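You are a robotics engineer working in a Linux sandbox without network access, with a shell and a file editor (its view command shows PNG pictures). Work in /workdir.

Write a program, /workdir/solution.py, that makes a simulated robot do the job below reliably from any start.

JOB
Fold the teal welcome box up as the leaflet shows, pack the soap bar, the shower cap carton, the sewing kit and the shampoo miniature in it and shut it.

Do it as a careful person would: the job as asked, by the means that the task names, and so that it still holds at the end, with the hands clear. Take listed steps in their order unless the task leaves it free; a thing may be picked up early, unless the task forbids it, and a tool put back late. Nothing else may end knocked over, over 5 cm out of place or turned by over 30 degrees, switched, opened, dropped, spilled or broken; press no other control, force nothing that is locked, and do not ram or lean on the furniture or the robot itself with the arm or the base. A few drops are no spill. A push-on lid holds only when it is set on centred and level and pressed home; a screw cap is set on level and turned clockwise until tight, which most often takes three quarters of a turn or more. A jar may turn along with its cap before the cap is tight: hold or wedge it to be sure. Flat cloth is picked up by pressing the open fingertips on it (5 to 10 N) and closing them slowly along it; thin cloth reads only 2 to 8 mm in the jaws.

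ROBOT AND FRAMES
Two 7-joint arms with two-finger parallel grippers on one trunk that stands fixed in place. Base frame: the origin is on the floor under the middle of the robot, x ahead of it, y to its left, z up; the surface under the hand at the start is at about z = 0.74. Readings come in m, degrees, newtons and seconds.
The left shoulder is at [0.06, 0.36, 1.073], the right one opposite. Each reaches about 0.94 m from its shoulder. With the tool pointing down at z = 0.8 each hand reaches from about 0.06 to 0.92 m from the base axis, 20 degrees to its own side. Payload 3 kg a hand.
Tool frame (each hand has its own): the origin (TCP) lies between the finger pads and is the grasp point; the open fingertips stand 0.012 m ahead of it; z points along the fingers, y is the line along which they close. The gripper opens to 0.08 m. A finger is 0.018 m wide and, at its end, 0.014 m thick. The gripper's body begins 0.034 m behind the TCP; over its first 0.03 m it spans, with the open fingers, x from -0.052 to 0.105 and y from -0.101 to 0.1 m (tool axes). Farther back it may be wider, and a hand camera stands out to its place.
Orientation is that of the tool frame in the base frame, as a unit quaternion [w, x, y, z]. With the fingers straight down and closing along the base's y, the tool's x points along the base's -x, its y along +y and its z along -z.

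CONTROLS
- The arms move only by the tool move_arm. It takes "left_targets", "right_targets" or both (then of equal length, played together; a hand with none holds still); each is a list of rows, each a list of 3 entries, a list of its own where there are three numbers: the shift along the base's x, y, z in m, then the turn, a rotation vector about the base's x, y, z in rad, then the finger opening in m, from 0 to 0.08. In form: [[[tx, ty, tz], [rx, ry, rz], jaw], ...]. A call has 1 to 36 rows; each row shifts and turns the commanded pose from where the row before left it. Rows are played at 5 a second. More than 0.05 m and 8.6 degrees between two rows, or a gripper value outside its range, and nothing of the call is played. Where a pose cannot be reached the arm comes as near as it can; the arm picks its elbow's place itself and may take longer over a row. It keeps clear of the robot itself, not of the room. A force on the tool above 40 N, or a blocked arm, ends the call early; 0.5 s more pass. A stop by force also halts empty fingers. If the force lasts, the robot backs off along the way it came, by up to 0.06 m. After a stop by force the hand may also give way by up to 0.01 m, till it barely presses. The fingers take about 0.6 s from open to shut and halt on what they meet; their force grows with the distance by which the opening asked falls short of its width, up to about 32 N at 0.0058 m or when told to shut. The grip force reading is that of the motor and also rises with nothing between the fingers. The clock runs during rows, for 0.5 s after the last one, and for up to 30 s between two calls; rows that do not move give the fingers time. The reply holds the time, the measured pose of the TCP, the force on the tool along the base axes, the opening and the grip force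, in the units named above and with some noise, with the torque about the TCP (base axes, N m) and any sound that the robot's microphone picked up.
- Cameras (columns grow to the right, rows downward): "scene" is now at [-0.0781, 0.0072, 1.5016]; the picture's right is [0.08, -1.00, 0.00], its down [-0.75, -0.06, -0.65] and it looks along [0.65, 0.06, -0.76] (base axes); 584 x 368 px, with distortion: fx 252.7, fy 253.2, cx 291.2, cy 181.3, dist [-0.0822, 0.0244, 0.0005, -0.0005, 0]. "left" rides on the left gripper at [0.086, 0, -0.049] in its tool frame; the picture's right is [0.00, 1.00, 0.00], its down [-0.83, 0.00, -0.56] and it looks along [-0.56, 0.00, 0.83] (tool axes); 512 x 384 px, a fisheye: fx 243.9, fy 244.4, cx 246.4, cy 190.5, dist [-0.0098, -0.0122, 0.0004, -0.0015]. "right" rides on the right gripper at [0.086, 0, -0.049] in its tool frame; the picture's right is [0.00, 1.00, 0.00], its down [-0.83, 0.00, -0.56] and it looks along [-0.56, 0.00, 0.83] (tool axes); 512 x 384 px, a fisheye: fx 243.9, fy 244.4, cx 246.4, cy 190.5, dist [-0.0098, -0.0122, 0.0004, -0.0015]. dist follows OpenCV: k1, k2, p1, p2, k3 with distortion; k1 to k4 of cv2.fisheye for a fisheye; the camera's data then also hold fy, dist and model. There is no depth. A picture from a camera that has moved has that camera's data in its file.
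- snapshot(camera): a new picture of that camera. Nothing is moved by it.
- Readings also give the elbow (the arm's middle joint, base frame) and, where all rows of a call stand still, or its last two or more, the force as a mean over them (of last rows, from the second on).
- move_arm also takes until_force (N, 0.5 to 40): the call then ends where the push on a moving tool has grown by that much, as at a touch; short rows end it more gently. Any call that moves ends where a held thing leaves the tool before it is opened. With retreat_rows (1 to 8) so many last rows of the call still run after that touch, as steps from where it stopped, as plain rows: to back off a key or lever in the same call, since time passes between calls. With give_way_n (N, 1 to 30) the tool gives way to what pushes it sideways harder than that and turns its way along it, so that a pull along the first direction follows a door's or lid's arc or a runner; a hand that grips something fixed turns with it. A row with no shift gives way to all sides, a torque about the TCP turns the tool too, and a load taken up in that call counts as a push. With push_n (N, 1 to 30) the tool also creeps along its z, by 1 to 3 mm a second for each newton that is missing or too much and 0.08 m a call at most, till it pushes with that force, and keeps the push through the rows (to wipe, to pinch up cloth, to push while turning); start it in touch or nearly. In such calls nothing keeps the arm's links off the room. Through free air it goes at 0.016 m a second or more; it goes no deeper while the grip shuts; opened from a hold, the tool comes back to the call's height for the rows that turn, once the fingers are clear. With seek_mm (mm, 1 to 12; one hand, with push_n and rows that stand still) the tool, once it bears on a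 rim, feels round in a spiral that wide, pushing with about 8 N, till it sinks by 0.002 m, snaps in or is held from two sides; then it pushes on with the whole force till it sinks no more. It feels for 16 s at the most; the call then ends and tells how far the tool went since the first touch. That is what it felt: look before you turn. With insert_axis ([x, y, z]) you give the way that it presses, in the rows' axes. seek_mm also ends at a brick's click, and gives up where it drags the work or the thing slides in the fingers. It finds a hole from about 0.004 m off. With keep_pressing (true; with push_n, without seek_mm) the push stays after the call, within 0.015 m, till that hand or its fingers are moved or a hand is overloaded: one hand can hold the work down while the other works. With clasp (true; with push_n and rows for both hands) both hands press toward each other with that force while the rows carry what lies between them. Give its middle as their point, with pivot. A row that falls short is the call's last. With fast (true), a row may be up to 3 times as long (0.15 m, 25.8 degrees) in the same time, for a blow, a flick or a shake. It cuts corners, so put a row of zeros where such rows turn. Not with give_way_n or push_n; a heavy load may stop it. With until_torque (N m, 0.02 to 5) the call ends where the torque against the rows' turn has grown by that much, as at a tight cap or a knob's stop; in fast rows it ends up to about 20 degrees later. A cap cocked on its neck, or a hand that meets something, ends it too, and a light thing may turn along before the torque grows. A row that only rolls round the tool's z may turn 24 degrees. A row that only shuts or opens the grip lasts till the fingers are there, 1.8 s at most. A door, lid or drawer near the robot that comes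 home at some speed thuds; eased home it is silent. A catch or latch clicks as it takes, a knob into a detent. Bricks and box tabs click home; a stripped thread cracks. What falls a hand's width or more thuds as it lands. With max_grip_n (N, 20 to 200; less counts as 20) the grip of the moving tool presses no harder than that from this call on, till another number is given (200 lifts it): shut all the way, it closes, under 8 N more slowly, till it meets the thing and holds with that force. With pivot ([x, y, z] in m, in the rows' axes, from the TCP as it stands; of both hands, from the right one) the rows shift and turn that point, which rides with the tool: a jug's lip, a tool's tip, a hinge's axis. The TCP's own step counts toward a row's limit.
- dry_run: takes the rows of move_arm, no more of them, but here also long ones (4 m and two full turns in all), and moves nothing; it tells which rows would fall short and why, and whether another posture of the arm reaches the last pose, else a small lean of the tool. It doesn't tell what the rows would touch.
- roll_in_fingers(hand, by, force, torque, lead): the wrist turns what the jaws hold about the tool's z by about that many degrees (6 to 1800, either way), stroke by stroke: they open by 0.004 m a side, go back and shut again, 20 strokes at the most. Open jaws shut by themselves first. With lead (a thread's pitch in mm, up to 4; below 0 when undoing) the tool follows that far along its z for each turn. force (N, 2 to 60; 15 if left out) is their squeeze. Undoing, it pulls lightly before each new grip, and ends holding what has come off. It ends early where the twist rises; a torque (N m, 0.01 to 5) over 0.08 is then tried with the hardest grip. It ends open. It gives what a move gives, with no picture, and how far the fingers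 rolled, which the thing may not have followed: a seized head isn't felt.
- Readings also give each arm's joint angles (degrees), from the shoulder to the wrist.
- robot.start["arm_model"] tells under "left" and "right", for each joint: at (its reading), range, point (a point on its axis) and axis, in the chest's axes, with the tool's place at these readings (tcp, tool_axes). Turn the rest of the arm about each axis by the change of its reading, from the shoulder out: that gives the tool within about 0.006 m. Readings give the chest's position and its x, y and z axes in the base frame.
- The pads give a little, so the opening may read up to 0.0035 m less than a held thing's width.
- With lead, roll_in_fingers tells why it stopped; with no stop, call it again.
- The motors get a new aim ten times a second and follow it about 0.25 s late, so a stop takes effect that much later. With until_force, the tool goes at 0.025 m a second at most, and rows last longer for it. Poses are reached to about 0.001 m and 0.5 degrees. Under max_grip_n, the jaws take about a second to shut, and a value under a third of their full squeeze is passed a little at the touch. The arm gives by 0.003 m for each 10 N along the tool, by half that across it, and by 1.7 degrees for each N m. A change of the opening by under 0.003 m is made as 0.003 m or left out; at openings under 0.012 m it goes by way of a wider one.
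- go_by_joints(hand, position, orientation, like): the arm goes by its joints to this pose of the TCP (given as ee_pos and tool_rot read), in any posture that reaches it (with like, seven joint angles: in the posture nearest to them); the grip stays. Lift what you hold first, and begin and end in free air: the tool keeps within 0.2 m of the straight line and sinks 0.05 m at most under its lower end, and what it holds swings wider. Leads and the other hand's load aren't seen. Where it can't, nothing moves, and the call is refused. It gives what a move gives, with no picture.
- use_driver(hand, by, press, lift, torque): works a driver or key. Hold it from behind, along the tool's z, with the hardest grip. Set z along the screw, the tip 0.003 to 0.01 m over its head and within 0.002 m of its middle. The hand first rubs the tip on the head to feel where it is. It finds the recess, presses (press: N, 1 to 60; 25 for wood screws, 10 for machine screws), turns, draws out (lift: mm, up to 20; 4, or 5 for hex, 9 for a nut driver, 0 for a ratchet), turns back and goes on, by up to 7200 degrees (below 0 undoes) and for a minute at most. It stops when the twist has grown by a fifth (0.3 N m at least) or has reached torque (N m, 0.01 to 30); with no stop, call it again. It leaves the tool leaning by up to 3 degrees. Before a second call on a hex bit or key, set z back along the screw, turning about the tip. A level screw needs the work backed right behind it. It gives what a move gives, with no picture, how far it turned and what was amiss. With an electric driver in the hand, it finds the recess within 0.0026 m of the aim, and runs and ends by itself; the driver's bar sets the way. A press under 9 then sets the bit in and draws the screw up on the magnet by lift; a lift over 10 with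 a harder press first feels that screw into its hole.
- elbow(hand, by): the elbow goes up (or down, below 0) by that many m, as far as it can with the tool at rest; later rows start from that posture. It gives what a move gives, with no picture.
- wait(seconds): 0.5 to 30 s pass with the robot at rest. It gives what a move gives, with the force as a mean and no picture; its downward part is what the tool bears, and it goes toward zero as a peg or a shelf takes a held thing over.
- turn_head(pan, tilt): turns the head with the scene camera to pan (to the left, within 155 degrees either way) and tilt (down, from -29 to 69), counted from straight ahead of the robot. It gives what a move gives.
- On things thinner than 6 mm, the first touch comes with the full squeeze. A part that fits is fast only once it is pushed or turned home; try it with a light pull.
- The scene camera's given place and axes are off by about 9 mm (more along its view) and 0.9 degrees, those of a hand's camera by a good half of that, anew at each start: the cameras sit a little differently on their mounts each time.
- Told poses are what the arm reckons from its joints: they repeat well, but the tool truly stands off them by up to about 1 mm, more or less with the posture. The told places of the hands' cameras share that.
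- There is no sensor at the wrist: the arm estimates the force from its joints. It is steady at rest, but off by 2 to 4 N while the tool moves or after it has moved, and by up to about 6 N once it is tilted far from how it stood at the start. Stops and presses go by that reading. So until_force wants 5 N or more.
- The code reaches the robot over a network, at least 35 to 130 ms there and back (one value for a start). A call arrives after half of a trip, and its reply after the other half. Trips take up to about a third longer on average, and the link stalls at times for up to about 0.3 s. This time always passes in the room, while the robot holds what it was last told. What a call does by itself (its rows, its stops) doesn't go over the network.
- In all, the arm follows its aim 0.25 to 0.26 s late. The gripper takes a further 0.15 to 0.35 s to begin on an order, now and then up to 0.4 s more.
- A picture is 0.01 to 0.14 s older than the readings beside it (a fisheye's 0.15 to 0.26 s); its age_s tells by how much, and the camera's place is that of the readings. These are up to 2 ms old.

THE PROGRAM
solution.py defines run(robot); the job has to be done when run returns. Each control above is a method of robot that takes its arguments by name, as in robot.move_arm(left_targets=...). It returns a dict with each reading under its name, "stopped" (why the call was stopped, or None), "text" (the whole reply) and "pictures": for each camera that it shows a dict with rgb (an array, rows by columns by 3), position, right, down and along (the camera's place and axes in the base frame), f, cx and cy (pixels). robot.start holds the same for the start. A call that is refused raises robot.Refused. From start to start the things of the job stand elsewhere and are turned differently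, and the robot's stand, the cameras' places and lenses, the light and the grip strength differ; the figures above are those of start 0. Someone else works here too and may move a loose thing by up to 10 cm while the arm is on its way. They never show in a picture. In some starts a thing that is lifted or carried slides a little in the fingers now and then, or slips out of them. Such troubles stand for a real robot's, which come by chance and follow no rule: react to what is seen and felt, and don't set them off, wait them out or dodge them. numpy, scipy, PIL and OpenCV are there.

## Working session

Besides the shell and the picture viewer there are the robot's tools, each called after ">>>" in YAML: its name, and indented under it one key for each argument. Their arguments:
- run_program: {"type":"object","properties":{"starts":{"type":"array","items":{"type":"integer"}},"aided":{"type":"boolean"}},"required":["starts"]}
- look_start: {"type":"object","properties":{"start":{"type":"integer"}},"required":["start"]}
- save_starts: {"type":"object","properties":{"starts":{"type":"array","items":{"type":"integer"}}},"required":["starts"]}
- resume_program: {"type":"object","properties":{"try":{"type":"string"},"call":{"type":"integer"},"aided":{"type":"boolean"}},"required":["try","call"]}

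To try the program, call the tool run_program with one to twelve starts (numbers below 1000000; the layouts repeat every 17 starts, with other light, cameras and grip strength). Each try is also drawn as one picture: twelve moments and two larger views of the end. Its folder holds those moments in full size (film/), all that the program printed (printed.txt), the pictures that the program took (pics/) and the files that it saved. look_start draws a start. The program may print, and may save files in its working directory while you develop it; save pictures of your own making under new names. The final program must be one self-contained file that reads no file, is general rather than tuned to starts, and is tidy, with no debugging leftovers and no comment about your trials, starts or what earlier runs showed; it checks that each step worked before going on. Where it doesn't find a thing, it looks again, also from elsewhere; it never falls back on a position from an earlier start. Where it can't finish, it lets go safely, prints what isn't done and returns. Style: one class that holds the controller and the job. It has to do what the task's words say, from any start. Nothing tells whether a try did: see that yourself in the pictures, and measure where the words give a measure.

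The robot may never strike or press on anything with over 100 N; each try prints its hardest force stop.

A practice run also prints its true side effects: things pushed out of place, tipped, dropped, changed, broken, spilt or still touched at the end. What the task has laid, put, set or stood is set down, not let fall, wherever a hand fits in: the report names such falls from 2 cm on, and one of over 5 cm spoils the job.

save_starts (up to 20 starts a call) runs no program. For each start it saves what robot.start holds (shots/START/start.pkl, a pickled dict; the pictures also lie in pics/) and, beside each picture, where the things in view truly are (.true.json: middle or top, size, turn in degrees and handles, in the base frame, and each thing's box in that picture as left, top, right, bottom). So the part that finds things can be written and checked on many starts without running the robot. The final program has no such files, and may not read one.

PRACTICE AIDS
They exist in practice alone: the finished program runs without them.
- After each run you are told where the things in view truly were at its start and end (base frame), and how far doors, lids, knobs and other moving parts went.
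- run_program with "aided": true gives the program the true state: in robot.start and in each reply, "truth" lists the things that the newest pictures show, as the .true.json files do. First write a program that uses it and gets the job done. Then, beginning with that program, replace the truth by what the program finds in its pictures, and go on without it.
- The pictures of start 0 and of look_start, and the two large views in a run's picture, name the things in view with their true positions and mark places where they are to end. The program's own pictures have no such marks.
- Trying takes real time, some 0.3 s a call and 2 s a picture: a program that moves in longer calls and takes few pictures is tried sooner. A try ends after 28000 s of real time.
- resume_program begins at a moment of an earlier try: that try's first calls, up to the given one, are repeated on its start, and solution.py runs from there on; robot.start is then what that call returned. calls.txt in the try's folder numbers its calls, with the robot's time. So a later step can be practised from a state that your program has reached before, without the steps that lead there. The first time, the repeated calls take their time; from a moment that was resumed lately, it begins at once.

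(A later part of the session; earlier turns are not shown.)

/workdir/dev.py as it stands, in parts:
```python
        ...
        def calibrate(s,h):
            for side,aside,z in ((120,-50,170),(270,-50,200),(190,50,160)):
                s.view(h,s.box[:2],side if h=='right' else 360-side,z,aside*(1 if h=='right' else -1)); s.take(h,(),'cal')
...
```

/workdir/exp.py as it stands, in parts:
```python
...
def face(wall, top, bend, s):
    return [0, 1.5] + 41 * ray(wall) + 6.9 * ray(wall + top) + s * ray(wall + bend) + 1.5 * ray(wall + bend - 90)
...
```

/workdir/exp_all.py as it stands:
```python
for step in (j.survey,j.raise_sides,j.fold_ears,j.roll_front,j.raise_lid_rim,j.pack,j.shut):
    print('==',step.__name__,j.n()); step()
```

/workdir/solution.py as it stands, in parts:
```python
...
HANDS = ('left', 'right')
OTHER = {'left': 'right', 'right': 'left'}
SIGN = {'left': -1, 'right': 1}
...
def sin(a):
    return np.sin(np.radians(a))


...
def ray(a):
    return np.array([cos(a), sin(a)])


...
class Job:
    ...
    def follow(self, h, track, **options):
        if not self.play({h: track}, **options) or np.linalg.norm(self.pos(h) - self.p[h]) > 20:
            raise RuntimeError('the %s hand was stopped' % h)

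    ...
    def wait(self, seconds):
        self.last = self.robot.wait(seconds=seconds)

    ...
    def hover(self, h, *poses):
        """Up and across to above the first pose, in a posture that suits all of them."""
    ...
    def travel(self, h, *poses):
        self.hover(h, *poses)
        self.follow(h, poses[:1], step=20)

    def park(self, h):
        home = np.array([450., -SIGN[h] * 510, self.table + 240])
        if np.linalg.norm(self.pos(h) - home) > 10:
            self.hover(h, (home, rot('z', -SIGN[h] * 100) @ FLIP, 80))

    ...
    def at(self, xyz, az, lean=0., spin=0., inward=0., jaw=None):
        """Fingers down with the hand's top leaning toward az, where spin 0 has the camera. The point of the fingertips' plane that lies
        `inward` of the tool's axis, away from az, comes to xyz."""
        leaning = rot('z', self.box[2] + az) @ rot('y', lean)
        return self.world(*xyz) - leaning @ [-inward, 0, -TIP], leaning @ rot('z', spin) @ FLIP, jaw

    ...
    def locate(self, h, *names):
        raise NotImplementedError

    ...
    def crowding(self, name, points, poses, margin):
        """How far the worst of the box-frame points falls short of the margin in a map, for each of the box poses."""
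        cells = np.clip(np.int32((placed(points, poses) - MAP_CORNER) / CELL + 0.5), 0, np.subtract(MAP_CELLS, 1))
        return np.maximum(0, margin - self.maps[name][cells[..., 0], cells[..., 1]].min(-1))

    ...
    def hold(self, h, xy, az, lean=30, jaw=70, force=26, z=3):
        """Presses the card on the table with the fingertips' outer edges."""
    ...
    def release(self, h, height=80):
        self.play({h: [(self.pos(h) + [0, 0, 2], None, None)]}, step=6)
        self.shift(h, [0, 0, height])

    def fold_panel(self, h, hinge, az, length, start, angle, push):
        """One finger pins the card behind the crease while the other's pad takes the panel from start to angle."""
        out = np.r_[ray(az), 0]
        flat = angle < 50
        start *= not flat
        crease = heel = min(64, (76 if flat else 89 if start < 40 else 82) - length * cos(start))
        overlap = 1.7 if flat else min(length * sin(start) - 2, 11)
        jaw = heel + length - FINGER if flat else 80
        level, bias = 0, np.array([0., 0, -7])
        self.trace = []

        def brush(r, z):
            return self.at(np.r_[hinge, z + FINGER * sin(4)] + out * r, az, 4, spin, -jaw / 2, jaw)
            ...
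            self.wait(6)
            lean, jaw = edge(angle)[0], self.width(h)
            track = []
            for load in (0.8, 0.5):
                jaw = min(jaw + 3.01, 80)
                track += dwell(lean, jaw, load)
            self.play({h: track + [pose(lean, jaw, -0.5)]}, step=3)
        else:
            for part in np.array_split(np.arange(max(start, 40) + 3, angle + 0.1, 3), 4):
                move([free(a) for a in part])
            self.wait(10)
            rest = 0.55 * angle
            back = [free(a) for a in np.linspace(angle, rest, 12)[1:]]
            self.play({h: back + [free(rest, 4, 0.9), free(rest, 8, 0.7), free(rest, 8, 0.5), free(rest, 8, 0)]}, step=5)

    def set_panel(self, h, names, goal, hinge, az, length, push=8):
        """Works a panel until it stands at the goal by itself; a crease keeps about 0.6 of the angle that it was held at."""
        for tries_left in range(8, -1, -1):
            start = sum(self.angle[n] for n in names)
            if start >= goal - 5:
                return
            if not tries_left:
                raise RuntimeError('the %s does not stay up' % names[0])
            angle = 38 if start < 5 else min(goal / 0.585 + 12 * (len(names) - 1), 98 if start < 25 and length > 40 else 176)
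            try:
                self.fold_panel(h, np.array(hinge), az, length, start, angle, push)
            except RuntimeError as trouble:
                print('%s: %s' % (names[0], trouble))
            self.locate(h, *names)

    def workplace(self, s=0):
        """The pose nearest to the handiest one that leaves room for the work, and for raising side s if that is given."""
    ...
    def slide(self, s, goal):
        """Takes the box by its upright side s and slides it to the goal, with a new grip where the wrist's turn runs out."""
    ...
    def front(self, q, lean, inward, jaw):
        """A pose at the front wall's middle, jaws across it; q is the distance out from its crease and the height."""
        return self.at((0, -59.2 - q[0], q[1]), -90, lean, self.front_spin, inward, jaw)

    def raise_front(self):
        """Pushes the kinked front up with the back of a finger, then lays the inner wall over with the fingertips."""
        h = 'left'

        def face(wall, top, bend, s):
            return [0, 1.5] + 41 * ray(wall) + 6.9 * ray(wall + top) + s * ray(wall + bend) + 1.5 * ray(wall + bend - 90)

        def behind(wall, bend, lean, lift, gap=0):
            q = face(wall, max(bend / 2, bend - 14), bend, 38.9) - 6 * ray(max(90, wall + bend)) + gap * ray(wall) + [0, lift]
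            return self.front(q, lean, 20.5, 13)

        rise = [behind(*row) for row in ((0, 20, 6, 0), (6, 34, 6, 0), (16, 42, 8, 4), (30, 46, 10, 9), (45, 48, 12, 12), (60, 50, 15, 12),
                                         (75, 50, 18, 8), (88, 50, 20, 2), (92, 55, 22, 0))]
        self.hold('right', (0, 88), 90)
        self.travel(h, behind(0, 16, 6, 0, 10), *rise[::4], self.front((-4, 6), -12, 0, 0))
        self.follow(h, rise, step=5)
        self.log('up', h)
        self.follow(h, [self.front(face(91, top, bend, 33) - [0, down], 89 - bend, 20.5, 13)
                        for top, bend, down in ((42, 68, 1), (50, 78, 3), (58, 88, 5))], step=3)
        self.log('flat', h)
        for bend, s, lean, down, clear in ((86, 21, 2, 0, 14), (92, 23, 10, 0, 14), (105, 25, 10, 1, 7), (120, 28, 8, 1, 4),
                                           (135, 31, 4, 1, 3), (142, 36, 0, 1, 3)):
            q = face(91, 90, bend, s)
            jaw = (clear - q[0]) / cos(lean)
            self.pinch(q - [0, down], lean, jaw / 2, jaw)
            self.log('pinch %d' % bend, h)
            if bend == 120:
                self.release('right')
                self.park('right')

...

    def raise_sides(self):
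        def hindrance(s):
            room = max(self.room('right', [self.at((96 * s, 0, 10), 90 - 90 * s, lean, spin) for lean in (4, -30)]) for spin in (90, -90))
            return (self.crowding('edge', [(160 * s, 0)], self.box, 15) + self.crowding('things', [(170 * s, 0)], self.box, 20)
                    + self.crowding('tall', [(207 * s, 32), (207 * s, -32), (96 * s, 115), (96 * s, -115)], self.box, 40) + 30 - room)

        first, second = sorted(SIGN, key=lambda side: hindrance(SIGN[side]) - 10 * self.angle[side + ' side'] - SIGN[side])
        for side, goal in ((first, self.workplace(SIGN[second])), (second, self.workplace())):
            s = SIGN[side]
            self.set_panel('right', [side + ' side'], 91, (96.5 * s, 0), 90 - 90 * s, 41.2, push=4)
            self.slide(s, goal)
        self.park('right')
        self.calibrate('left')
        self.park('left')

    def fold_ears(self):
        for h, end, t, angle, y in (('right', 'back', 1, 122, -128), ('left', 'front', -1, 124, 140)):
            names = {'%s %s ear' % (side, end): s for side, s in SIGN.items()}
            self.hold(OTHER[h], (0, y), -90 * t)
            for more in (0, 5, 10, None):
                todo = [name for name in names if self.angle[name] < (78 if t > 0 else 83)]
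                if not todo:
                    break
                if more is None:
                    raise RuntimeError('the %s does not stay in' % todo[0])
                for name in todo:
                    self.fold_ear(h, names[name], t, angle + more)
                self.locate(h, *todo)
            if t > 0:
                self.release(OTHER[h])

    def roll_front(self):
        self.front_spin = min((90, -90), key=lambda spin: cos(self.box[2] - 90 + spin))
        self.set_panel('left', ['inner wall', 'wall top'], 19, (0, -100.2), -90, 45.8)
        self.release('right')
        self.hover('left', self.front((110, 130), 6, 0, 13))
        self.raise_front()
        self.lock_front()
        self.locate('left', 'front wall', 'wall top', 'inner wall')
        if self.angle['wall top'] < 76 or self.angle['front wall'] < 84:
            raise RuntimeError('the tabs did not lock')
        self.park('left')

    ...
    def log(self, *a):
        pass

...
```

>>> run_program:
  starts: [26,14,43,4,21,7]
  aided: true

```text
start 26: the program ran to its end; ended at 159 s after 123 calls; force stops 0; side effects: welcome box inner is still touched; welcome box back is still touched; picture: runs/078_start26/film.png
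truly, at the start (base frame, m): teal welcome box middle [0.556, -0.142, 0.741], turned -161.0 degrees; soap bar middle [0.689, 0.364, 0.752], turned -16.0 degrees; teal welcome box inside top [0.556, -0.143, 0.743], turned -161.0 degrees; shower cap carton middle [0.778, 0.333, 0.752], turned -25.0 degrees; sewing kit middle [0.662, 0.285, 0.752], turned -23.0 degrees; shampoo miniature middle [0.748, 0.254, 0.752], turned -14.0 degrees; teal welcome box left back ear middle [0.692, -0.178, 0.741], turned to 0.0 degrees (shut 90.0, open 0.0); teal welcome box back wall middle [0.582, -0.217, 0.741], turned to -0.0 degrees (shut 90.0, open 0.0); teal welcome box left side middle [0.666, -0.103, 0.741], turned to 0.0 degrees (shut 90.0, open 0.0); teal welcome box left lid wing middle [0.708, -0.255, 0.741], turned to 0.0 degrees (shut 90.0, open 0.0); teal welcome box lid middle [0.606, -0.287, 0.741], turned to -0.0 degrees (shut 90.0, open 0.0); teal welcome box left front ear middle [0.64, -0.026, 0.741], turned to -0.0 degrees (shut 90.0, open 0.0); teal welcome box front wall middle [0.53, -0.066, 0.741], turned to -0.0 degrees (shut 90.0, open 0.0); teal welcome box lid flap middle [0.629, -0.354, 0.741], turned to -0.0 degrees (shut 90.0, open 0.0); teal welcome box right back ear middle [0.471, -0.255, 0.741], turned to 0.0 degrees (shut 90.0, open 0.0); teal welcome box wall top middle [0.522, -0.044, 0.741], turned to 0.0 degrees (shut 90.0, open 0.0)
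truly, at the end (base frame, m): teal welcome box middle [0.556, -0.142, 0.741], turned -161.0 degrees; soap bar middle [0.689, 0.364, 0.752], turned -16.0 degrees; teal welcome box inside top [0.557, -0.144, 0.743], turned -161.0 degrees; shower cap carton middle [0.778, 0.333, 0.752], turned -25.0 degrees; sewing kit middle [0.662, 0.285, 0.752], turned -23.0 degrees; shampoo miniature middle [0.748, 0.254, 0.752], turned -14.0 degrees; teal welcome box back wall middle [0.582, -0.217, 0.741], turned to -0.0 degrees (shut 90.0, open 0.0); teal welcome box inner wall middle [0.544, -0.108, 0.8], turned to 7.1 degrees (shut 90.0, open 0.0); teal welcome box wall top middle [0.538, -0.091, 0.785], turned to 42.2 degrees (shut 90.0, open 0.0); teal welcome box front wall middle [0.537, -0.087, 0.762], turned to 93.1 degrees (shut 90.0, open 0.0); teal welcome box lid middle [0.607, -0.288, 0.742], turned to 0.1 degrees (shut 90.0, open 0.0); teal welcome box left back ear middle [0.692, -0.179, 0.742], turned to 1.4 degrees (shut 90.0, open 0.0); teal welcome box right back ear middle [0.471, -0.255, 0.742], turned to 1.4 degrees (shut 90.0, open 0.0); teal welcome box left lid wing middle [0.708, -0.255, 0.742], turned to 0.1 degrees (shut 90.0, open 0.0); teal welcome box right lid wing middle [0.506, -0.325, 0.742], turned to 0.1 degrees (shut 90.0, open 0.0); teal welcome box lid flap middle [0.629, -0.354, 0.742], turned to 0.0 degrees (shut 90.0, open 0.0)
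truly, parts that move: teal welcome box left back ear turns from 90 (shut) to 0 (open) degrees: 0 at the start, 0 to 7.4 on the way, 1.4 at the end; teal welcome box back wall turns from 90 (shut) to 0 (open) degrees: -0 at the start, -0.1 to 7.9 on the way, -0 at the end; teal welcome box left side turns from 90 (shut) to 0 (open) degrees: 0 at the start, 0 to 0 on the way, 0 at the end; teal welcome box left lid wing turns from 90 (shut) to 0 (open) degrees: 0 at the start, 0 to 0.1 on the way, 0.1 at the end; teal welcome box lid turns from 90 (shut) to 0 (open) degrees: -0 at the start, -0 to 0.1 on the way, 0.1 at the end; teal welcome box left front ear turns from 90 (shut) to 0 (open) degrees: -0 at the start, -0 to -0 on the way, 0 at the end; teal welcome box front wall turns from 90 (shut) to 0 (open) degrees: -0 at the start, -0.2 to 93.1 on the way, 93.1 at the end; teal welcome box lid flap turns from 90 (shut) to 0 (open) degrees: -0 at the start, -0 to -0 on the way, 0 at the end

start 14: the program ran to its end; ended at 144 s after 101 calls; force stops 0; side effects: welcome box inner is still touched; welcome box back is still touched; picture: runs/078_start14/film.png
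truly, at the start (base frame, m): teal welcome box middle [0.523, -0.306, 0.741], turned -146.0 degrees; soap bar middle [0.597, 0.156, 0.752], turned -26.0 degrees; teal welcome box inside top [0.524, -0.307, 0.743], turned -146.0 degrees; shower cap carton middle [0.678, 0.109, 0.752], turned -35.0 degrees; sewing kit middle [0.555, 0.082, 0.752], turned -33.0 degrees; shampoo miniature middle [0.635, 0.036, 0.752], turned -24.0 degrees; teal welcome box front wall middle [0.478, -0.24, 0.741], turned to -0.0 degrees (shut 90.0, open 0.0); teal welcome box wall top middle [0.465, -0.22, 0.741], turned to 0.0 degrees (shut 90.0, open 0.0); teal welcome box right front ear middle [0.381, -0.305, 0.741], turned to -0.0 degrees (shut 90.0, open 0.0); teal welcome box inner wall middle [0.452, -0.201, 0.741], turned to 0.0 degrees (shut 90.0, open 0.0); teal welcome box right side middle [0.426, -0.372, 0.741], turned to 0.0 degrees (shut 90.0, open 0.0); teal welcome box back wall middle [0.568, -0.372, 0.741], turned to -0.0 degrees (shut 90.0, open 0.0); teal welcome box right back ear middle [0.471, -0.437, 0.741], turned to 0.0 degrees (shut 90.0, open 0.0); teal welcome box left front ear middle [0.574, -0.173, 0.741], turned to -0.0 degrees (shut 90.0, open 0.0); amenity tray middle [0.616, 0.096, 0.745], turned -30.0 degrees; teal welcome box left side middle [0.62, -0.24, 0.741], turned to 0.0 degrees (shut 90.0, open 0.0)
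truly, at the end (base frame, m): teal welcome box middle [0.524, -0.306, 0.741], turned -146.0 degrees; soap bar middle [0.597, 0.156, 0.752], turned -26.0 degrees; teal welcome box inside top [0.525, -0.308, 0.743], turned -146.0 degrees; shower cap carton middle [0.678, 0.109, 0.752], turned -35.0 degrees; sewing kit middle [0.555, 0.082, 0.752], turned -33.0 degrees; shampoo miniature middle [0.635, 0.036, 0.752], turned -24.0 degrees; teal welcome box back wall middle [0.569, -0.372, 0.741], turned to -0.0 degrees (shut 90.0, open 0.0); teal welcome box inner wall middle [0.504, -0.276, 0.799], turned to 6.9 degrees (shut 90.0, open 0.0); teal welcome box wall top middle [0.493, -0.261, 0.785], turned to 43.2 degrees (shut 90.0, open 0.0); teal welcome box front wall middle [0.491, -0.258, 0.762], turned to 92.8 degrees (shut 90.0, open 0.0); teal welcome box lid middle [0.611, -0.434, 0.742], turned to 0.1 degrees (shut 90.0, open 0.0); teal welcome box left back ear middle [0.665, -0.306, 0.742], turned to 1.4 degrees (shut 90.0, open 0.0); teal welcome box right back ear middle [0.472, -0.437, 0.742], turned to 1.4 degrees (shut 90.0, open 0.0); teal welcome box left lid wing middle [0.701, -0.376, 0.742], turned to 0.1 degrees (shut 90.0, open 0.0); teal welcome box right lid wing middle [0.524, -0.496, 0.742], turned to 0.1 degrees (shut 90.0, open 0.0); teal welcome box lid flap middle [0.65, -0.492, 0.742], turned to 0.0 degrees (shut 90.0, open 0.0)
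truly, parts that move: teal welcome box front wall turns from 90 (shut) to 0 (open) degrees: -0 at the start, -0 to 92.8 on the way, 92.8 at the end; teal welcome box wall top turns from 90 (shut) to 0 (open) degrees: 0 at the start, 0 to 49.8 on the way, 43.2 at the end; teal welcome box right front ear turns from 90 (shut) to 0 (open) degrees: -0 at the start, -0 to -0 on the way, 0 at the end; teal welcome box inner wall turns from 90 (shut) to 0 (open) degrees: 0 at the start, -1.2 to 14.8 on the way, 6.9 at the end; teal welcome box right side turns from 90 (shut) to 0 (open) degrees: 0 at the start, 0 to 0 on the way, 0 at the end; teal welcome box back wall turns from 90 (shut) to 0 (open) degrees: -0 at the start, -0.1 to 7.7 on the way, -0 at the end; teal welcome box right back ear turns from 90 (shut) to 0 (open) degrees: 0 at the start, 0 to 7.2 on the way, 1.4 at the end; teal welcome box left front ear turns from 90 (shut) to 0 (open) degrees: -0 at the start, -0 to -0 on the way, 0 at the end

start 43: the program ran to its end; ended at 183 s after 118 calls; force stops 0; side effects: welcome box back is still touched; picture: runs/078_start43/film.png
truly, at the start (base frame, m): teal welcome box middle [0.556, -0.142, 0.741], turned -161.0 degrees; soap bar middle [0.689, 0.364, 0.752], turned -16.0 degrees; teal welcome box inside top [0.556, -0.143, 0.743], turned -161.0 degrees; shower cap carton middle [0.778, 0.333, 0.752], turned -25.0 degrees; sewing kit middle [0.662, 0.285, 0.752], turned -23.0 degrees; shampoo miniature middle [0.748, 0.254, 0.752], turned -14.0 degrees; teal welcome box left back ear middle [0.692, -0.178, 0.741], turned to 0.0 degrees (shut 90.0, open 0.0); teal welcome box left side middle [0.666, -0.103, 0.741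], turned to 0.0 degrees (shut 90.0, open 0.0); teal welcome box back wall middle [0.582, -0.217, 0.741], turned to -0.0 degrees (shut 90.0, open 0.0); teal welcome box left lid wing middle [0.708, -0.255, 0.741], turned to 0.0 degrees (shut 90.0, open 0.0); amenity tray middle [0.719, 0.309, 0.745], turned -20.0 degrees; teal welcome box lid middle [0.606, -0.287, 0.741], turned to -0.0 degrees (shut 90.0, open 0.0); teal welcome box left front ear middle [0.64, -0.026, 0.741], turned to -0.0 degrees (shut 90.0, open 0.0); teal welcome box front wall middle [0.53, -0.066, 0.741], turned to -0.0 degrees (shut 90.0, open 0.0); teal welcome box wall top middle [0.522, -0.044, 0.741], turned to 0.0 degrees (shut 90.0, open 0.0); teal welcome box lid flap middle [0.629, -0.354, 0.741], turned to -0.0 degrees (shut 90.0, open 0.0)
truly, at the end (base frame, m): teal welcome box middle [0.556, -0.144, 0.742], turned -161.0 degrees; soap bar middle [0.689, 0.364, 0.752], turned -16.0 degrees; teal welcome box inside top [0.557, -0.145, 0.743], turned -161.0 degrees; shower cap carton middle [0.778, 0.333, 0.752], turned -25.0 degrees; sewing kit middle [0.662, 0.285, 0.752], turned -23.0 degrees; shampoo miniature middle [0.748, 0.254, 0.752], turned -14.0 degrees; teal welcome box back wall middle [0.582, -0.219, 0.741], turned to 0.3 degrees (shut 90.0, open 0.0); teal welcome box lid middle [0.607, -0.29, 0.742], turned to 0.2 degrees (shut 90.0, open 0.0); teal welcome box front wall middle [0.53, -0.068, 0.742], turned to -1.3 degrees (shut 90.0, open 0.0); teal welcome box wall top middle [0.523, -0.047, 0.744], turned to 44.8 degrees (shut 90.0, open 0.0); teal welcome box inner wall middle [0.517, -0.031, 0.76], turned to -0.0 degrees (shut 90.0, open 0.0); teal welcome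 box left back ear middle [0.693, -0.181, 0.742], turned to 0.6 degrees (shut 90.0, open 0.0); teal welcome box right back ear middle [0.472, -0.257, 0.742], turned to 0.6 degrees (shut 90.0, open 0.0); teal welcome box left lid wing middle [0.708, -0.257, 0.742], turned to 0.1 degrees (shut 90.0, open 0.0); teal welcome box right lid wing middle [0.506, -0.327, 0.742], turned to 0.1 degrees (shut 90.0, open 0.0); teal welcome box lid flap middle [0.629, -0.356, 0.742], turned to 0.0 degrees (shut 90.0, open 0.0)
truly, parts that move: teal welcome box left back ear turns from 90 (shut) to 0 (open) degrees: 0 at the start, 0 to 9.7 on the way, 0.6 at the end; teal welcome box left side turns from 90 (shut) to 0 (open) degrees: 0 at the start, 0 to 0 on the way, 0 at the end; teal welcome box back wall turns from 90 (shut) to 0 (open) degrees: -0 at the start, -0.2 to 10.4 on the way, 0.3 at the end; teal welcome box left lid wing turns from 90 (shut) to 0 (open) degrees: 0 at the start, 0 to 0.1 on the way, 0.1 at the end; teal welcome box lid turns from 90 (shut) to 0 (open) degrees: -0 at the start, -0 to 0.2 on the way, 0.2 at the end; teal welcome box left front ear turns from 90 (shut) to 0 (open) degrees: -0 at the start, -0 to 0.1 on the way, 0.1 at the end; teal welcome box front wall turns from 90 (shut) to 0 (open) degrees: -0 at the start, -1.4 to 13.5 on the way, -1.3 at the end; teal welcome box wall top turns from 90 (shut) to 0 (open) degrees: 0 at the start, 0 to 83 on the way, 44.8 at the end

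start 4: the program ran to its end; ended at 134 s after 95 calls; force stops 0; side effects: welcome box back is still touched; picture: runs/078_start4/film.png
truly, at the start (base frame, m): teal welcome box middle [0.496, -0.241, 0.741], turned -175.0 degrees; soap bar middle [0.632, 0.102, 0.752], turned 163.0 degrees; teal welcome box inside top [0.496, -0.242, 0.743], turned -175.0 degrees; shower cap carton middle [0.544, 0.136, 0.752], turned 154.0 degrees; sewing kit middle [0.662, 0.181, 0.752], turned 156.0 degrees; shampoo miniature middle [0.576, 0.214, 0.752], turned 165.0 degrees; teal welcome box left side middle [0.612, -0.23, 0.741], turned to 0.0 degrees (shut 90.0, open 0.0); teal welcome box left back ear middle [0.619, -0.309, 0.741], turned to 0.0 degrees (shut 90.0, open 0.0); teal welcome box left front ear middle [0.604, -0.149, 0.741], turned to -0.0 degrees (shut 90.0, open 0.0); teal welcome box left lid wing middle [0.617, -0.387, 0.741], turned to 0.0 degrees (shut 90.0, open 0.0); teal welcome box back wall middle [0.503, -0.32, 0.741], turned to -0.0 degrees (shut 90.0, open 0.0); box leaflet middle [0.91, -0.265, 0.873], turned -88.0 degrees; teal welcome box front wall middle [0.488, -0.161, 0.741], turned to -0.0 degrees (shut 90.0, open 0.0); teal welcome box wall top middle [0.486, -0.137, 0.741], turned to 0.0 degrees (shut 90.0, open 0.0); amenity tray middle [0.604, 0.158, 0.745], turned 159.0 degrees; teal welcome box lid middle [0.51, -0.394, 0.741], turned to -0.0 degrees (shut 90.0, open 0.0)
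truly, at the end (base frame, m): teal welcome box middle [0.496, -0.242, 0.741], turned -175.0 degrees; soap bar middle [0.632, 0.102, 0.752], turned 163.0 degrees; teal welcome box inside top [0.497, -0.244, 0.743], turned -175.0 degrees; shower cap carton middle [0.544, 0.136, 0.752], turned 154.0 degrees; sewing kit middle [0.662, 0.181, 0.752], turned 156.0 degrees; shampoo miniature middle [0.576, 0.214, 0.752], turned 165.0 degrees; teal welcome box back wall middle [0.504, -0.322, 0.741], turned to -0.0 degrees (shut 90.0, open 0.0); teal welcome box lid middle [0.511, -0.396, 0.742], turned to 0.2 degrees (shut 90.0, open 0.0); teal welcome box front wall middle [0.489, -0.163, 0.745], turned to 8.4 degrees (shut 90.0, open 0.0); teal welcome box wall top middle [0.487, -0.141, 0.75], turned to 38.6 degrees (shut 90.0, open 0.0); teal welcome box inner wall middle [0.486, -0.128, 0.769], turned to 10.5 degrees (shut 90.0, open 0.0); teal welcome box left back ear middle [0.62, -0.31, 0.742], turned to 0.6 degrees (shut 90.0, open 0.0); teal welcome box right back ear middle [0.387, -0.332, 0.742], turned to 0.6 degrees (shut 90.0, open 0.0); teal welcome box left lid wing middle [0.617, -0.389, 0.742], turned to 0.1 degrees (shut 90.0, open 0.0); teal welcome box right lid wing middle [0.404, -0.408, 0.742], turned to 0.1 degrees (shut 90.0, open 0.0); teal welcome box lid flap middle [0.517, -0.466, 0.742], turned to 0.0 degrees (shut 90.0, open 0.0)
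truly, parts that move: teal welcome box left side turns from 90 (shut) to 0 (open) degrees: 0 at the start, 0 to 0 on the way, 0 at the end; teal welcome box left back ear turns from 90 (shut) to 0 (open) degrees: 0 at the start, 0 to 9.1 on the way, 0.6 at the end; teal welcome box left front ear turns from 90 (shut) to 0 (open) degrees: -0 at the start, -0 to -0 on the way, 0 at the end; teal welcome box left lid wing turns from 90 (shut) to 0 (open) degrees: 0 at the start, 0 to 0.1 on the way, 0.1 at the end; teal welcome box back wall turns from 90 (shut) to 0 (open) degrees: -0 at the start, -0.1 to 9.8 on the way, -0 at the end; teal welcome box front wall turns from 90 (shut) to 0 (open) degrees: -0 at the start, -0 to 28.7 on the way, 8.4 at the end; teal welcome box wall top turns from 90 (shut) to 0 (open) degrees: 0 at the start, 0 to 75.8 on the way, 38.6 at the end; teal welcome box lid turns from 90 (shut) to 0 (open) degrees: -0 at the start, -0 to 0.2 on the way, 0.2 at the end

start 21: the program ran to its end; ended at 136 s after 97 calls; force stops 0; side effects: welcome box back is still touched; picture: runs/078_start21/film.png
truly, at the start (base frame, m): teal welcome box middle [0.496, -0.241, 0.741], turned -175.0 degrees; soap bar middle [0.632, 0.102, 0.752], turned 163.0 degrees; teal welcome box inside top [0.496, -0.242, 0.743], turned -175.0 degrees; shower cap carton middle [0.544, 0.136, 0.752], turned 154.0 degrees; sewing kit middle [0.662, 0.181, 0.752], turned 156.0 degrees; shampoo miniature middle [0.576, 0.214, 0.752], turned 165.0 degrees; teal welcome box front wall middle [0.488, -0.161, 0.741], turned to -0.0 degrees (shut 90.0, open 0.0); teal welcome box wall top middle [0.486, -0.137, 0.741], turned to 0.0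 degrees (shut 90.0, open 0.0); teal welcome box inner wall middle [0.484, -0.114, 0.741], turned to 0.0 degrees (shut 90.0, open 0.0); teal welcome box right side middle [0.379, -0.252, 0.741], turned to -0.0 degrees (shut 90.0, open 0.0); teal welcome box right front ear middle [0.372, -0.17, 0.741], turned to -0.0 degrees (shut 90.0, open 0.0); teal welcome box back wall middle [0.503, -0.32, 0.741], turned to -0.0 degrees (shut 90.0, open 0.0); teal welcome box left side middle [0.612, -0.23, 0.741], turned to 0.0 degrees (shut 90.0, open 0.0); teal welcome box left front ear middle [0.604, -0.149, 0.741], turned to -0.0 degrees (shut 90.0, open 0.0); teal welcome box right back ear middle [0.387, -0.33, 0.741], turned to 0.0 degrees (shut 90.0, open 0.0); teal welcome box left back ear middle [0.619, -0.308, 0.741], turned to 0.0 degrees (shut 90.0, open 0.0)
truly, at the end (base frame, m): teal welcome box middle [0.496, -0.241, 0.741], turned -175.0 degrees; soap bar middle [0.632, 0.102, 0.752], turned 163.0 degrees; teal welcome box inside top [0.496, -0.243, 0.743], turned -175.0 degrees; shower cap carton middle [0.544, 0.136, 0.752], turned 154.0 degrees; sewing kit middle [0.662, 0.181, 0.752], turned 156.0 degrees; shampoo miniature middle [0.576, 0.214, 0.752], turned 165.0 degrees; teal welcome box back wall middle [0.504, -0.321, 0.741], turned to -0.0 degrees (shut 90.0, open 0.0); teal welcome box lid middle [0.511, -0.395, 0.742], turned to 0.2 degrees (shut 90.0, open 0.0); teal welcome box front wall middle [0.489, -0.162, 0.743], turned to 5.1 degrees (shut 90.0, open 0.0); teal welcome box inner wall middle [0.486, -0.126, 0.767], turned to 0.4 degrees (shut 90.0, open 0.0); teal welcome box wall top middle [0.487, -0.14, 0.748], turned to 48.9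 degrees (shut 90.0, open 0.0); teal welcome box left back ear middle [0.62, -0.309, 0.742], turned to 0.2 degrees (shut 90.0, open 0.0); teal welcome box right back ear middle [0.387, -0.331, 0.742], turned to 0.2 degrees (shut 90.0, open 0.0); teal welcome box left lid wing middle [0.617, -0.387, 0.742], turned to 0.1 degrees (shut 90.0, open 0.0); teal welcome box right lid wing middle [0.404, -0.407, 0.742], turned to 0.1 degrees (shut 90.0, open 0.0); teal welcome box right front ear middle [0.372, -0.171, 0.742], turned to -0.0 degrees (shut 90.0, open 0.0)
truly, parts that move: teal welcome box front wall turns from 90 (shut) to 0 (open) degrees: -0 at the start, -0.1 to 14.7 on the way, 5.1 at the end; teal welcome box wall top turns from 90 (shut) to 0 (open) degrees: 0 at the start, 0 to 95.1 on the way, 48.9 at the end; teal welcome box inner wall turns from 90 (shut) to 0 (open) degrees: 0 at the start, -1.2 to 14.6 on the way, 0.4 at the end; teal welcome box right side turns from 90 (shut) to 0 (open) degrees: -0 at the start, -0 to -0 on the way, 0 at the end; teal welcome box right front ear turns from 90 (shut) to 0 (open) degrees: -0 at the start, -0 to -0 on the way, -0 at the end; teal welcome box back wall turns from 90 (shut) to 0 (open) degrees: -0 at the start, -0.1 to 12.5 on the way, -0 at the end; teal welcome box left side turns from 90 (shut) to 0 (open) degrees: 0 at the start, 0 to 0 on the way, 0 at the end; teal welcome box left front ear turns from 90 (shut) to 0 (open) degrees: -0 at the start, -0 to 0.1 on the way, 0 at the end

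start 7: the program ran to its end; ended at 228 s after 169 calls; force stops 0; side effects: welcome box back is still touched; picture: runs/078_start7/film.png
truly, at the start (base frame, m): teal welcome box middle [0.565, -0.285, 0.741], turned -159.0 degrees; soap bar middle [0.578, 0.156, 0.752], turned -54.0 degrees; teal welcome box inside top [0.565, -0.287, 0.743], turned -159.0 degrees; shower cap carton middle [0.628, 0.076, 0.752], turned -63.0 degrees; sewing kit middle [0.507, 0.111, 0.752], turned -61.0 degrees; shampoo miniature middle [0.555, 0.032, 0.752], turned -52.0 degrees; teal welcome box front wall middle [0.536, -0.211, 0.741], turned to -0.0 degrees (shut 90.0, open 0.0); teal welcome box wall top middle [0.527, -0.188, 0.741], turned to 0.0 degrees (shut 90.0, open 0.0); amenity tray middle [0.566, 0.094, 0.745], turned -58.0 degrees; teal welcome box right side middle [0.456, -0.328, 0.741], turned to 0.0 degrees (shut 90.0, open 0.0); teal welcome box right front ear middle [0.426, -0.252, 0.741], turned to -0.0 degrees (shut 90.0, open 0.0); teal welcome box inner wall middle [0.519, -0.167, 0.741], turned to 0.0 degrees (shut 90.0, open 0.0); teal welcome box back wall middle [0.594, -0.359, 0.741], turned to -0.0 degrees (shut 90.0, open 0.0); teal welcome box right back ear middle [0.485, -0.401, 0.741], turned to 0.0 degrees (shut 90.0, open 0.0); teal welcome box left side middle [0.674, -0.242, 0.741], turned to 0.0 degrees (shut 90.0, open 0.0); teal welcome box left front ear middle [0.644, -0.167, 0.741], turned to -0.0 degrees (shut 90.0, open 0.0)
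truly, at the end (base frame, m): teal welcome box middle [0.582, -0.33, 0.742], turned -158.0 degrees; soap bar middle [0.578, 0.156, 0.752], turned -54.0 degrees; teal welcome box inside top [0.583, -0.332, 0.743], turned -158.0 degrees; shower cap carton middle [0.628, 0.076, 0.752], turned -63.0 degrees; sewing kit middle [0.507, 0.111, 0.752], turned -61.0 degrees; shampoo miniature middle [0.555, 0.032, 0.752], turned -52.0 degrees; teal welcome box back wall middle [0.612, -0.404, 0.742], turned to -0.0 degrees (shut 90.0, open 0.0); teal welcome box lid middle [0.64, -0.473, 0.742], turned to 0.1 degrees (shut 90.0, open 0.0); teal welcome box right back ear middle [0.503, -0.447, 0.742], turned to 0.4 degrees (shut 90.0, open 0.0); teal welcome box left back ear middle [0.72, -0.36, 0.742], turned to 0.4 degrees (shut 90.0, open 0.0); teal welcome box right lid wing middle [0.541, -0.515, 0.742], turned to 0.1 degrees (shut 90.0, open 0.0); teal welcome box left lid wing middle [0.74, -0.436, 0.742], turned to 0.1 degrees (shut 90.0, open 0.0); teal welcome box lid flap middle [0.666, -0.538, 0.742], turned to 0.0 degrees (shut 90.0, open 0.0); teal welcome box right side middle [0.473, -0.374, 0.742], turned to 0.1 degrees (shut 90.0, open 0.0); teal welcome box left side middle [0.691, -0.286, 0.742], turned to 0.1 degrees (shut 90.0, open 0.0); teal welcome box inner wall middle [0.535, -0.213, 0.749], turned to 1.4 degrees (shut 90.0, open 0.0)
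truly, parts that move: teal welcome box front wall turns from 90 (shut) to 0 (open) degrees: -0 at the start, -0.1 to 4.9 on the way, 0.3 at the end; teal welcome box wall top turns from 90 (shut) to 0 (open) degrees: 0 at the start, 0 to 32.2 on the way, 14.9 at the end; teal welcome box right side turns from 90 (shut) to 0 (open) degrees: 0 at the start, 0 to 0.1 on the way, 0.1 at the end; teal welcome box right front ear turns from 90 (shut) to 0 (open) degrees: -0 at the start, -0 to 0.1 on the way, 0.1 at the end; teal welcome box inner wall turns from 90 (shut) to 0 (open) degrees: 0 at the start, -1.2 to 14.8 on the way, 1.4 at the end; teal welcome box back wall turns from 90 (shut) to 0 (open) degrees: -0 at the start, -0.2 to -0 on the way, -0 at the end; teal welcome box right back ear turns from 90 (shut) to 0 (open) degrees: 0 at the start, 0 to 0.4 on the way, 0.4 at the end; teal welcome box left side turns from 90 (shut) to 0 (open) degrees: 0 at the start, 0 to 0.1 on the way, 0.1 at the end
```

```bash
cd /workdir; for s in 26 43 4 21 7; do echo "--- $s"; grep -vE "posture|find" runs/078_start$s/log.txt | sed -E 's/plan \[[^]]*\] //; s/\| [0-9,-]+ /| /; s/ +/ /g' | cut -c1-100 | head -$([ $s = 7 ] && echo 11 || echo 22); done
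```

```text
--- 26
the edge slipped off the pad
#34 locate IW,WT 8 7 6 5 14 13 10 9 0 | WT=3
#58 locate IW,WT 7 7 6 6 14 12 10 8 7 | WT=9
#82 locate IW,WT 8 6 5 13 10 9 7 4 8 | WT=16
#99 rise 0 L [ 0.5 -165.3 6. ] F[ 1 -5 2] w13.1 g0 | 
#101 rise 1 L [ 0.5 -162.9 15.6] F[ 2 -6 0] w13.0 g0 | FW=3 WT=20 IW=2
#103 rise 2 L [ 0.6 -158.7 24.7] F[ 2 -7 0] w13.0 g0 | FW=6 WT=24 IW=5
#105 rise 3 L [ 0.6 -153.4 35.9] F[ 0 -7 2] w13.0 g0 | FW=8 WT=29 IW=7
#107 rise 4 L [ 0.5 -147.2 45.6] F[ 3 -8 0] w13.0 g0 | lbe=2 rbe=2 FW=11 WT=32 IW=9 BW=3
#109 rise 5 L [ 0.5 -138.8 56.1] F[ 1 -6 2] w13.0 g0 | lbe=4 rbe=4 FW=14 WT=37 IW=11 BW=4
#111 rise 6 L [ 0.3 -130.1 65.6] F[ 1 -8 2] w13.0 g0 | lbe=6 rbe=6 FW=15 WT=44 BW=6
#113 rise 7 L [ 0.1 -121.1 71.8] F[ 2 -7 1] w13.0 g0 | FW=20 WT=49
#115 rise 8 L [ 0.1 -110.2 78.8] F[ 0 -7 2] w13.0 g0 | lbe=7 rbe=7 FW=28 BW=8
#117 rise 9 L [ -0.4 -89.5 82.9] F[ 0 -6 1] w13.1 g0 | FW=48
#119 rise 10 L [ 0. -69.4 78.1] F[ 0 -5 2] w13.3 g0 | lbe=4 rbe=4 FW=70 WT=43 IW=8 BW=4
#121 rise 11 L [ 0.2 -52.9 67.2] F[ 0 -4 3] w13.4 g0 | lbe=1 rbe=1 FW=88 WT=40 BW=1
#123 rise 12 L [ 0.7 -45.2 61.3] F[ 0 -4 4] w13.8 g1 | FW=93 WT=42
end #123 159.2 real 260
--- 43
#36 locate IW,WT 8 7 7 6 12 11 8 7 5 | WT=7
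#64 locate IW,WT 8 8 6 5 4 4 3 6 | WT=26
#86 locate IW,WT 1 8 5 2 | WT=41
#103 rise 0 L [ 0.1 -112.2 22. ] F[-1 1 0] w40.0 g0 | 
#105 rise 1 L [ -0.3 -102.7 35.3] F[0 0 1] w40.0 g0 | FW=4 WT=51 IW=3
#107 rise 2 L [ -0.2 -91. 47.1] F[-1 -4 -1] w40.2 g1 | lbe=3 rbe=3 FW=6 WT=60 IW=5 BW=3
#109 rise 3 L [ -0.1 -83.7 58.4] F[-1 -2 0] w40.5 g1 | lbe=6 rbe=6 FW=9 WT=64 BW=6
#111 rise 4 L [ 0. -74.1 66.4] F[ 0 -4 2] w40.5 g2 | lbe=8 rbe=8 FW=12 WT=72 IW=7 BW=8
#113 rise 5 L [ 0.2 -64.3 72.6] F[ 0 -3 2] w40.6 g2 | lbe=10 rbe=10 FW=14 WT=83 BW=10
#115 rise 6 L [ -0.3 -46.1 77.3] F[ 0 -1 0] w40.0 g0 | lbe=1 rbe=1 FW=-1 WT=45 IW=-0 BW=0
#117 rise 7 L [ -0.3 -30.8 77.2] F[ 1 -1 0] w40.0 g0 | 
 ! #118 left hand out of reach, approached as far as the arm can: row 1 (row 1: the arm would meet t
RuntimeError('the left hand was stopped') [('<module>', 31), ('follow', 152)]
end #118 182.9 real 315
--- 4
#35 locate IW,WT 10 9 8 6 5 15 13 10 8 | WT=6 IW=3
#60 locate IW,WT 3 2 10 8 5 4 2 | WT=31 IW=12
#77 rise 0 L [ -0. -113.2 21.7] F[ 1 -1 -2] w40.3 g1 | 
#79 rise 1 L [ 0. -103.9 35.7] F[ 0 -2 -2] w40.3 g1 | FW=4 WT=40 IW=14
#81 rise 2 L [ 0.1 -91.7 47.4] F[ 0 -3 0] w40.3 g1 | lbe=3 rbe=3 FW=7 WT=48 IW=18 BW=3
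#83 rise 3 L [ 0.2 -84. 58.3] F[ 2 -4 0] w40.6 g2 | lbe=5 rbe=5 FW=10 WT=52 BW=5
#85 rise 4 L [ 0.2 -74.6 66.2] F[ 3 -4 0] w40.6 g2 | lbe=7 rbe=7 FW=13 WT=60 IW=20 BW=8
#87 rise 5 L [ 0.1 -64.8 72.2] F[ 1 -4 0] w40.6 g2 | lbe=9 rbe=9 FW=15 WT=70 BW=10
#89 rise 6 L [ -0.9 -47.2 78.5] F[ 1 -4 1] w40.6 g2 | lbe=7 rbe=7 FW=29 WT=76 BW=8
#91 rise 7 L [ -0.1 -28.7 77.9] F[0 0 0] w40.3 g0 | lbe=1 rbe=1 FW=8 WT=39 IW=10 BW=-0
#93 rise 8 L [ 0.2 -14. 73.5] F[ 0 -1 0] w40.3 g0 | 
#95 rise 9 L [ 0. -9. 71.6] F[1 0 0] w40.3 g0 | 
end #95 133.6 real 208
--- 21
#35 locate IW,WT 7 6 6 13 12 11 9 8 6 | WT=7
#63 locate IW,WT 10 8 8 6 5 5 3 6 | WT=36
#79 rise 0 L [ 0.6 -157.8 10.8] F[-1 1 1] w13.1 g0 | 
#81 rise 1 L [ 0.2 -149.2 24.4] F[ 1 -1 -1] w12.9 g0 | FW=3 WT=43 IW=2
#83 rise 2 L [ 0.2 -138.5 37.7] F[ 0 0 -1] w12.6 g0 | lbe=2 rbe=2 FW=6 WT=52 IW=5 BW=2
#85 rise 3 L [ 0. -128.3 49.5] F[1 0 0] w12.6 g0 | lbe=4 rbe=4 FW=9 WT=58 IW=6 BW=4
#87 rise 4 L [ 0.1 -119.8 57.5] F[ 0 -4 0] w12.4 g0 | lbe=6 rbe=6 FW=12 WT=64 BW=6
#89 rise 5 L [ 0.1 -109. 63.8] F[ 1 -4 1] w12.4 g0 | lbe=8 rbe=8 FW=13 WT=75 IW=8 BW=8
#91 rise 6 L [ 0.1 -91.6 68.7] F[ 0 -2 0] w12.4 g0 | lbe=12 rbe=12 WT=95 BW=12
#93 rise 7 L [ 0.2 -70.9 67.7] F[-1 1 0] w13.1 g0 | lbe=0 rbe=0 FW=5 WT=49 IW=0 BW=-0
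#95 rise 8 L [ 0.4 -55.1 62.9] F[-1 1 -1] w13.1 g0 | 
#97 rise 9 L [ -0.1 -48.7 59.9] F[-2 0 -1] w13.1 g0 | 
end #97 135.9 real 226
--- 7
#36 locate IW,WT 8 8 7 5 13 11 10 8 5 | WT=7
 ! #50 stopped in row 2 (left hand): the held thing left the tool; the commanded pose is now the mea
inner wall: the left hand was stopped
#54 locate IW,WT 8 7 6 | WT=9
 ! #71 left hand out of reach, approached as far as the arm can: row 1 (row 1: the arm is stretched;
inner wall: the left hand was stopped
#75 locate IW,WT 6 4 4 4 0 0 0 | 
inner wall: the left hand was stopped
#99 locate IW,WT 9 7 6 4 4 3 6 | WT=14
 ! #112 stopped in row 2 (left hand): the held thing left the tool; the commanded pose is now the me
inner wall: the left hand was stopped
```

```bash
cd /workdir
python - <<'E'
s=open('/workdir/solution.py').read()
s=s.replace("        flat = angle < 50\n","        flat = start < 5\n")
s=s.replace("np.array_split(np.arange(max(start, 40) + 3, angle + 0.1, 3), 4)","np.array_split(np.linspace(max(start, 40), angle, 5 + int(angle - max(start, 40)) // 3)[1:], 4)")
s=s.replace("+ 12 * (len(names) - 1)","+ 22 * (len(names) - 1)")
old=s[s.index("    def raise_front(self):"):s.index("        self.log('up', h)")]
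new='''    def face(self, wall, bend, s, top=None):
        """The point of the inner wall's outer face at s from its crease, for the front wall's angle and the bend beyond it."""
        top = max(bend / 2, bend - 14) if top is None else top
        return [0, 1.5] + 41 * ray(wall) + 6.9 * ray(wall + top) + s * ray(wall + bend) + 1.5 * ray(wall + bend - 90)

    def break_front(self):
        """With the base held down, a leaning pad lifts the kinked front by its edge, so that the lowest crease gives."""
        wall, bend = self.angle['front wall'], self.angle['wall top'] + self.angle['inner wall']
        overlap = min(45.8 * sin(bend) - 3, 18)

        def lift(more_wall, more_bend, lean, spent, gap):
            a, b = wall + more_wall, bend + more_bend
            return self.front(self.face(a, b, 38.9, bend + more_bend / 2) - (overlap - spent) * ray(max(90 - lean, a + b)) + [gap, 0], lean, -20, 40)

        rise = [lift(*row) for row in ((0, 0, 10, 0, 8), (0, 0, 10, 0, -2), (7, 9, 18, 1, -2), (14, 18, 25, 2, -1.5), (25, 18, 25, 2, -1),
                                       (40, 18, 25, 0, 0), (58, 18, 25, -4, 0))]
        self.hold('right', (0, 35), 90, jaw=40)
        self.travel('left', *rise[::3])
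        for k, pose in enumerate(rise[1:]):
            self.follow('left', [pose], step=4)
            self.log('lift %d' % k, 'left')
        self.wait(6)
        self.follow('left', [lift(40, 14, 25, 0, 0), lift(25, 8, 25, 0, 12)], step=6)
        self.release('right')

    def raise_front(self):
        """Pushes the front up with the back of a finger, then lays the inner wall over with the fingertips."""
        h = 'left'
        wall, bend = self.angle['front wall'], self.angle['wall top'] + self.angle['inner wall']

        def behind(wall, bend, lean, gap=0):
            return self.front(self.face(wall, bend, 38.9) - 8 * ray(max(90, wall + bend)) + [gap, 0], lean, 20.5, 13)

        rise = [behind(wall, bend, 15, 12), behind(wall + 10, bend + 12, 15), behind(max(wall + 10, 70), bend + 20, 18), behind(88, 50, 20),
                behind(92, 55, 22)]
        self.hover(h, *rise[::2], self.front((-4, 6), -12, 0, 0))
        self.hold('right', (0, 88), 90)
        self.follow(h, rise[:1], step=20)
        self.follow(h, rise, step=5)
'''
s=s.replace(old,new)
s=s.replace("self.front(face(91, top, bend, 33) - [0, down]","self.front(self.face(91, bend, 33, top) - [0, down]").replace("q = face(91, 90, bend, s)","q = self.face(91, bend, s, 90)")
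s=s.replace("""        self.set_panel('left', ['inner wall', 'wall top'], 19, (0, -100.2), -90, 45.8)
        self.release('right')
        self.hover('left', self.front((110, 130), 6, 0, 13))
        self.raise_front()
""","""        self.set_panel('left', ['inner wall', 'wall top'], 18, (0, -100.2), -90, 45.8)
        self.release('right')
        for tries_left in range(4, -1, -1):
            if self.angle['front wall'] > 15:
                break
            if not tries_left:
                raise RuntimeError('the front wall does not rise')
            self.hover('left', self.front((110, 130), 6, 0, 40))
            self.break_front()
            self.locate('left', 'front wall', 'wall top', 'inner wall')
        self.raise_front()
""")
old=s[s.index("    def raise_sides(self):"):s.index("    def fold_ears(self):")]
new='''    def raise_sides(self):
        def hindrance(h, side):
            s = SIGN[side]
            room = max(self.room(h, [self.at((43 * s, 0, 3), 90 - 90 * s, lean, spin, 45) for lean in (2, -33)]) for spin in (90, -90))
            return (self.crowding('edge', [(160 * s, 0)], self.box, 15) + self.crowding('things', [(170 * s, 0)], self.box, 20)
                    + self.crowding('tall', [(207 * s, 32), (207 * s, -32), (96 * s, 115), (96 * s, -115)], self.box, 40)
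                    + 3 * max(0, 12 - room) + 8 * (h == 'left') - 10 * self.angle[side + ' side'] - s)

        todo = list(SIGN)
        while todo:
            h, side = min(itertools.product(HANDS, todo), key=lambda choice: hindrance(*choice))
            print('choice', h, side, {c: round(hindrance(*c)) for c in itertools.product(HANDS, todo)})
            s = SIGN[side]
            todo.remove(side)
            self.park(OTHER[h])
            self.set_panel(h, [side + ' side'], 91, (96.5 * s, 0), 90 - 90 * s, 41.2, push=4)
            self.park('left')
            self.slide(s, self.workplace(-s * len(todo)))
        self.park('right')
        self.calibrate('left')
        self.park('left')

'''
s=s.replace(old,new)
open('/workdir/solution.py','w').write(s)
E
cp exp_all.py exp.py; for i in 0 1 3 4 6 7 9 13 16; do echo == $i; timeout 500 python fake.py $i | grep -E "posture|Error" | grep -vE "fold_ear|'shut'|view" | cut -c1-110; grep choice log.txt | tr -d "'"; done
```

```text
== 0
choice right right {(left, left): 684, (left, right): 7, (right, left): 20, (right, right): -1}
choice left left {(left, left): -131, (right, left): -119}
== 1
choice right right {(left, left): 1604, (left, right): 2239, (right, left): 1, (right, right): -1}
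choice left left {(left, left): -131, (right, left): -127}
== 3
choice right right {(left, left): 9, (left, right): 7, (right, left): 2, (right, right): -1}
choice left left {(left, left): -131, (right, left): -116}
== 4
   posture #18 ['set_panel', 'fold_panel'] left [  37.   77.   36.   27.  -32.   82. -213.] room -142 [  37.  
   posture #42 ['set_panel', 'fold_panel'] left [ 38.  67.  23.  44. -21.  72. -30.] room 8 [ 38.  67.  23.  4
choice left left {(left, left): 9, (left, right): 57, (right, left): 31, (right, right): 55}
choice right right {(left, right): -133, (right, right): -141}
== 6
   posture #73 ['set_panel', 'fold_panel'] right [  4.  24.  10. 119.  -7.  39.  89.] room 3 [  4.  24.  10. 1
choice right right {(left, left): 2120, (left, right): 1978, (right, left): 1, (right, right): -1}
choice right left {(left, left): 36, (right, left): -120}
== 7
   posture #73 ['set_panel', 'fold_panel'] right [  5.  24.  10. 118.  -7.  39.  90.] room 3 [  5.  24.  10. 1
choice right right {(left, left): 1408, (left, right): 912, (right, left): 18, (right, right): -1}
choice right left {(left, left): -102, (right, left): -121}
== 9
   posture #40 ['set_panel', 'fold_panel'] right [ 23.  31.  -0. 106.   0.  44.  94.] room 10 [ 23.  31.  -0. 
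choice right left {(left, left): 9, (left, right): 42, (right, left): 2, (right, right): 34}
choice right right {(left, right): -128, (right, right): -136}
== 13
choice right right {(left, left): 2283, (left, right): 3705, (right, left): 1, (right, right): -1}
choice left left {(left, left): -131, (right, left): -118}
== 16
   posture #77 ['set_panel', 'fold_panel'] right [  9.  -7.  11. 163.   3.  23.  87.] room 11 [  9.  -7.  11. 
choice left left {(left, left): 9, (left, right): 17, (right, left): 58, (right, right): 36}
choice right right {(left, right): -133, (right, right): -141}
```

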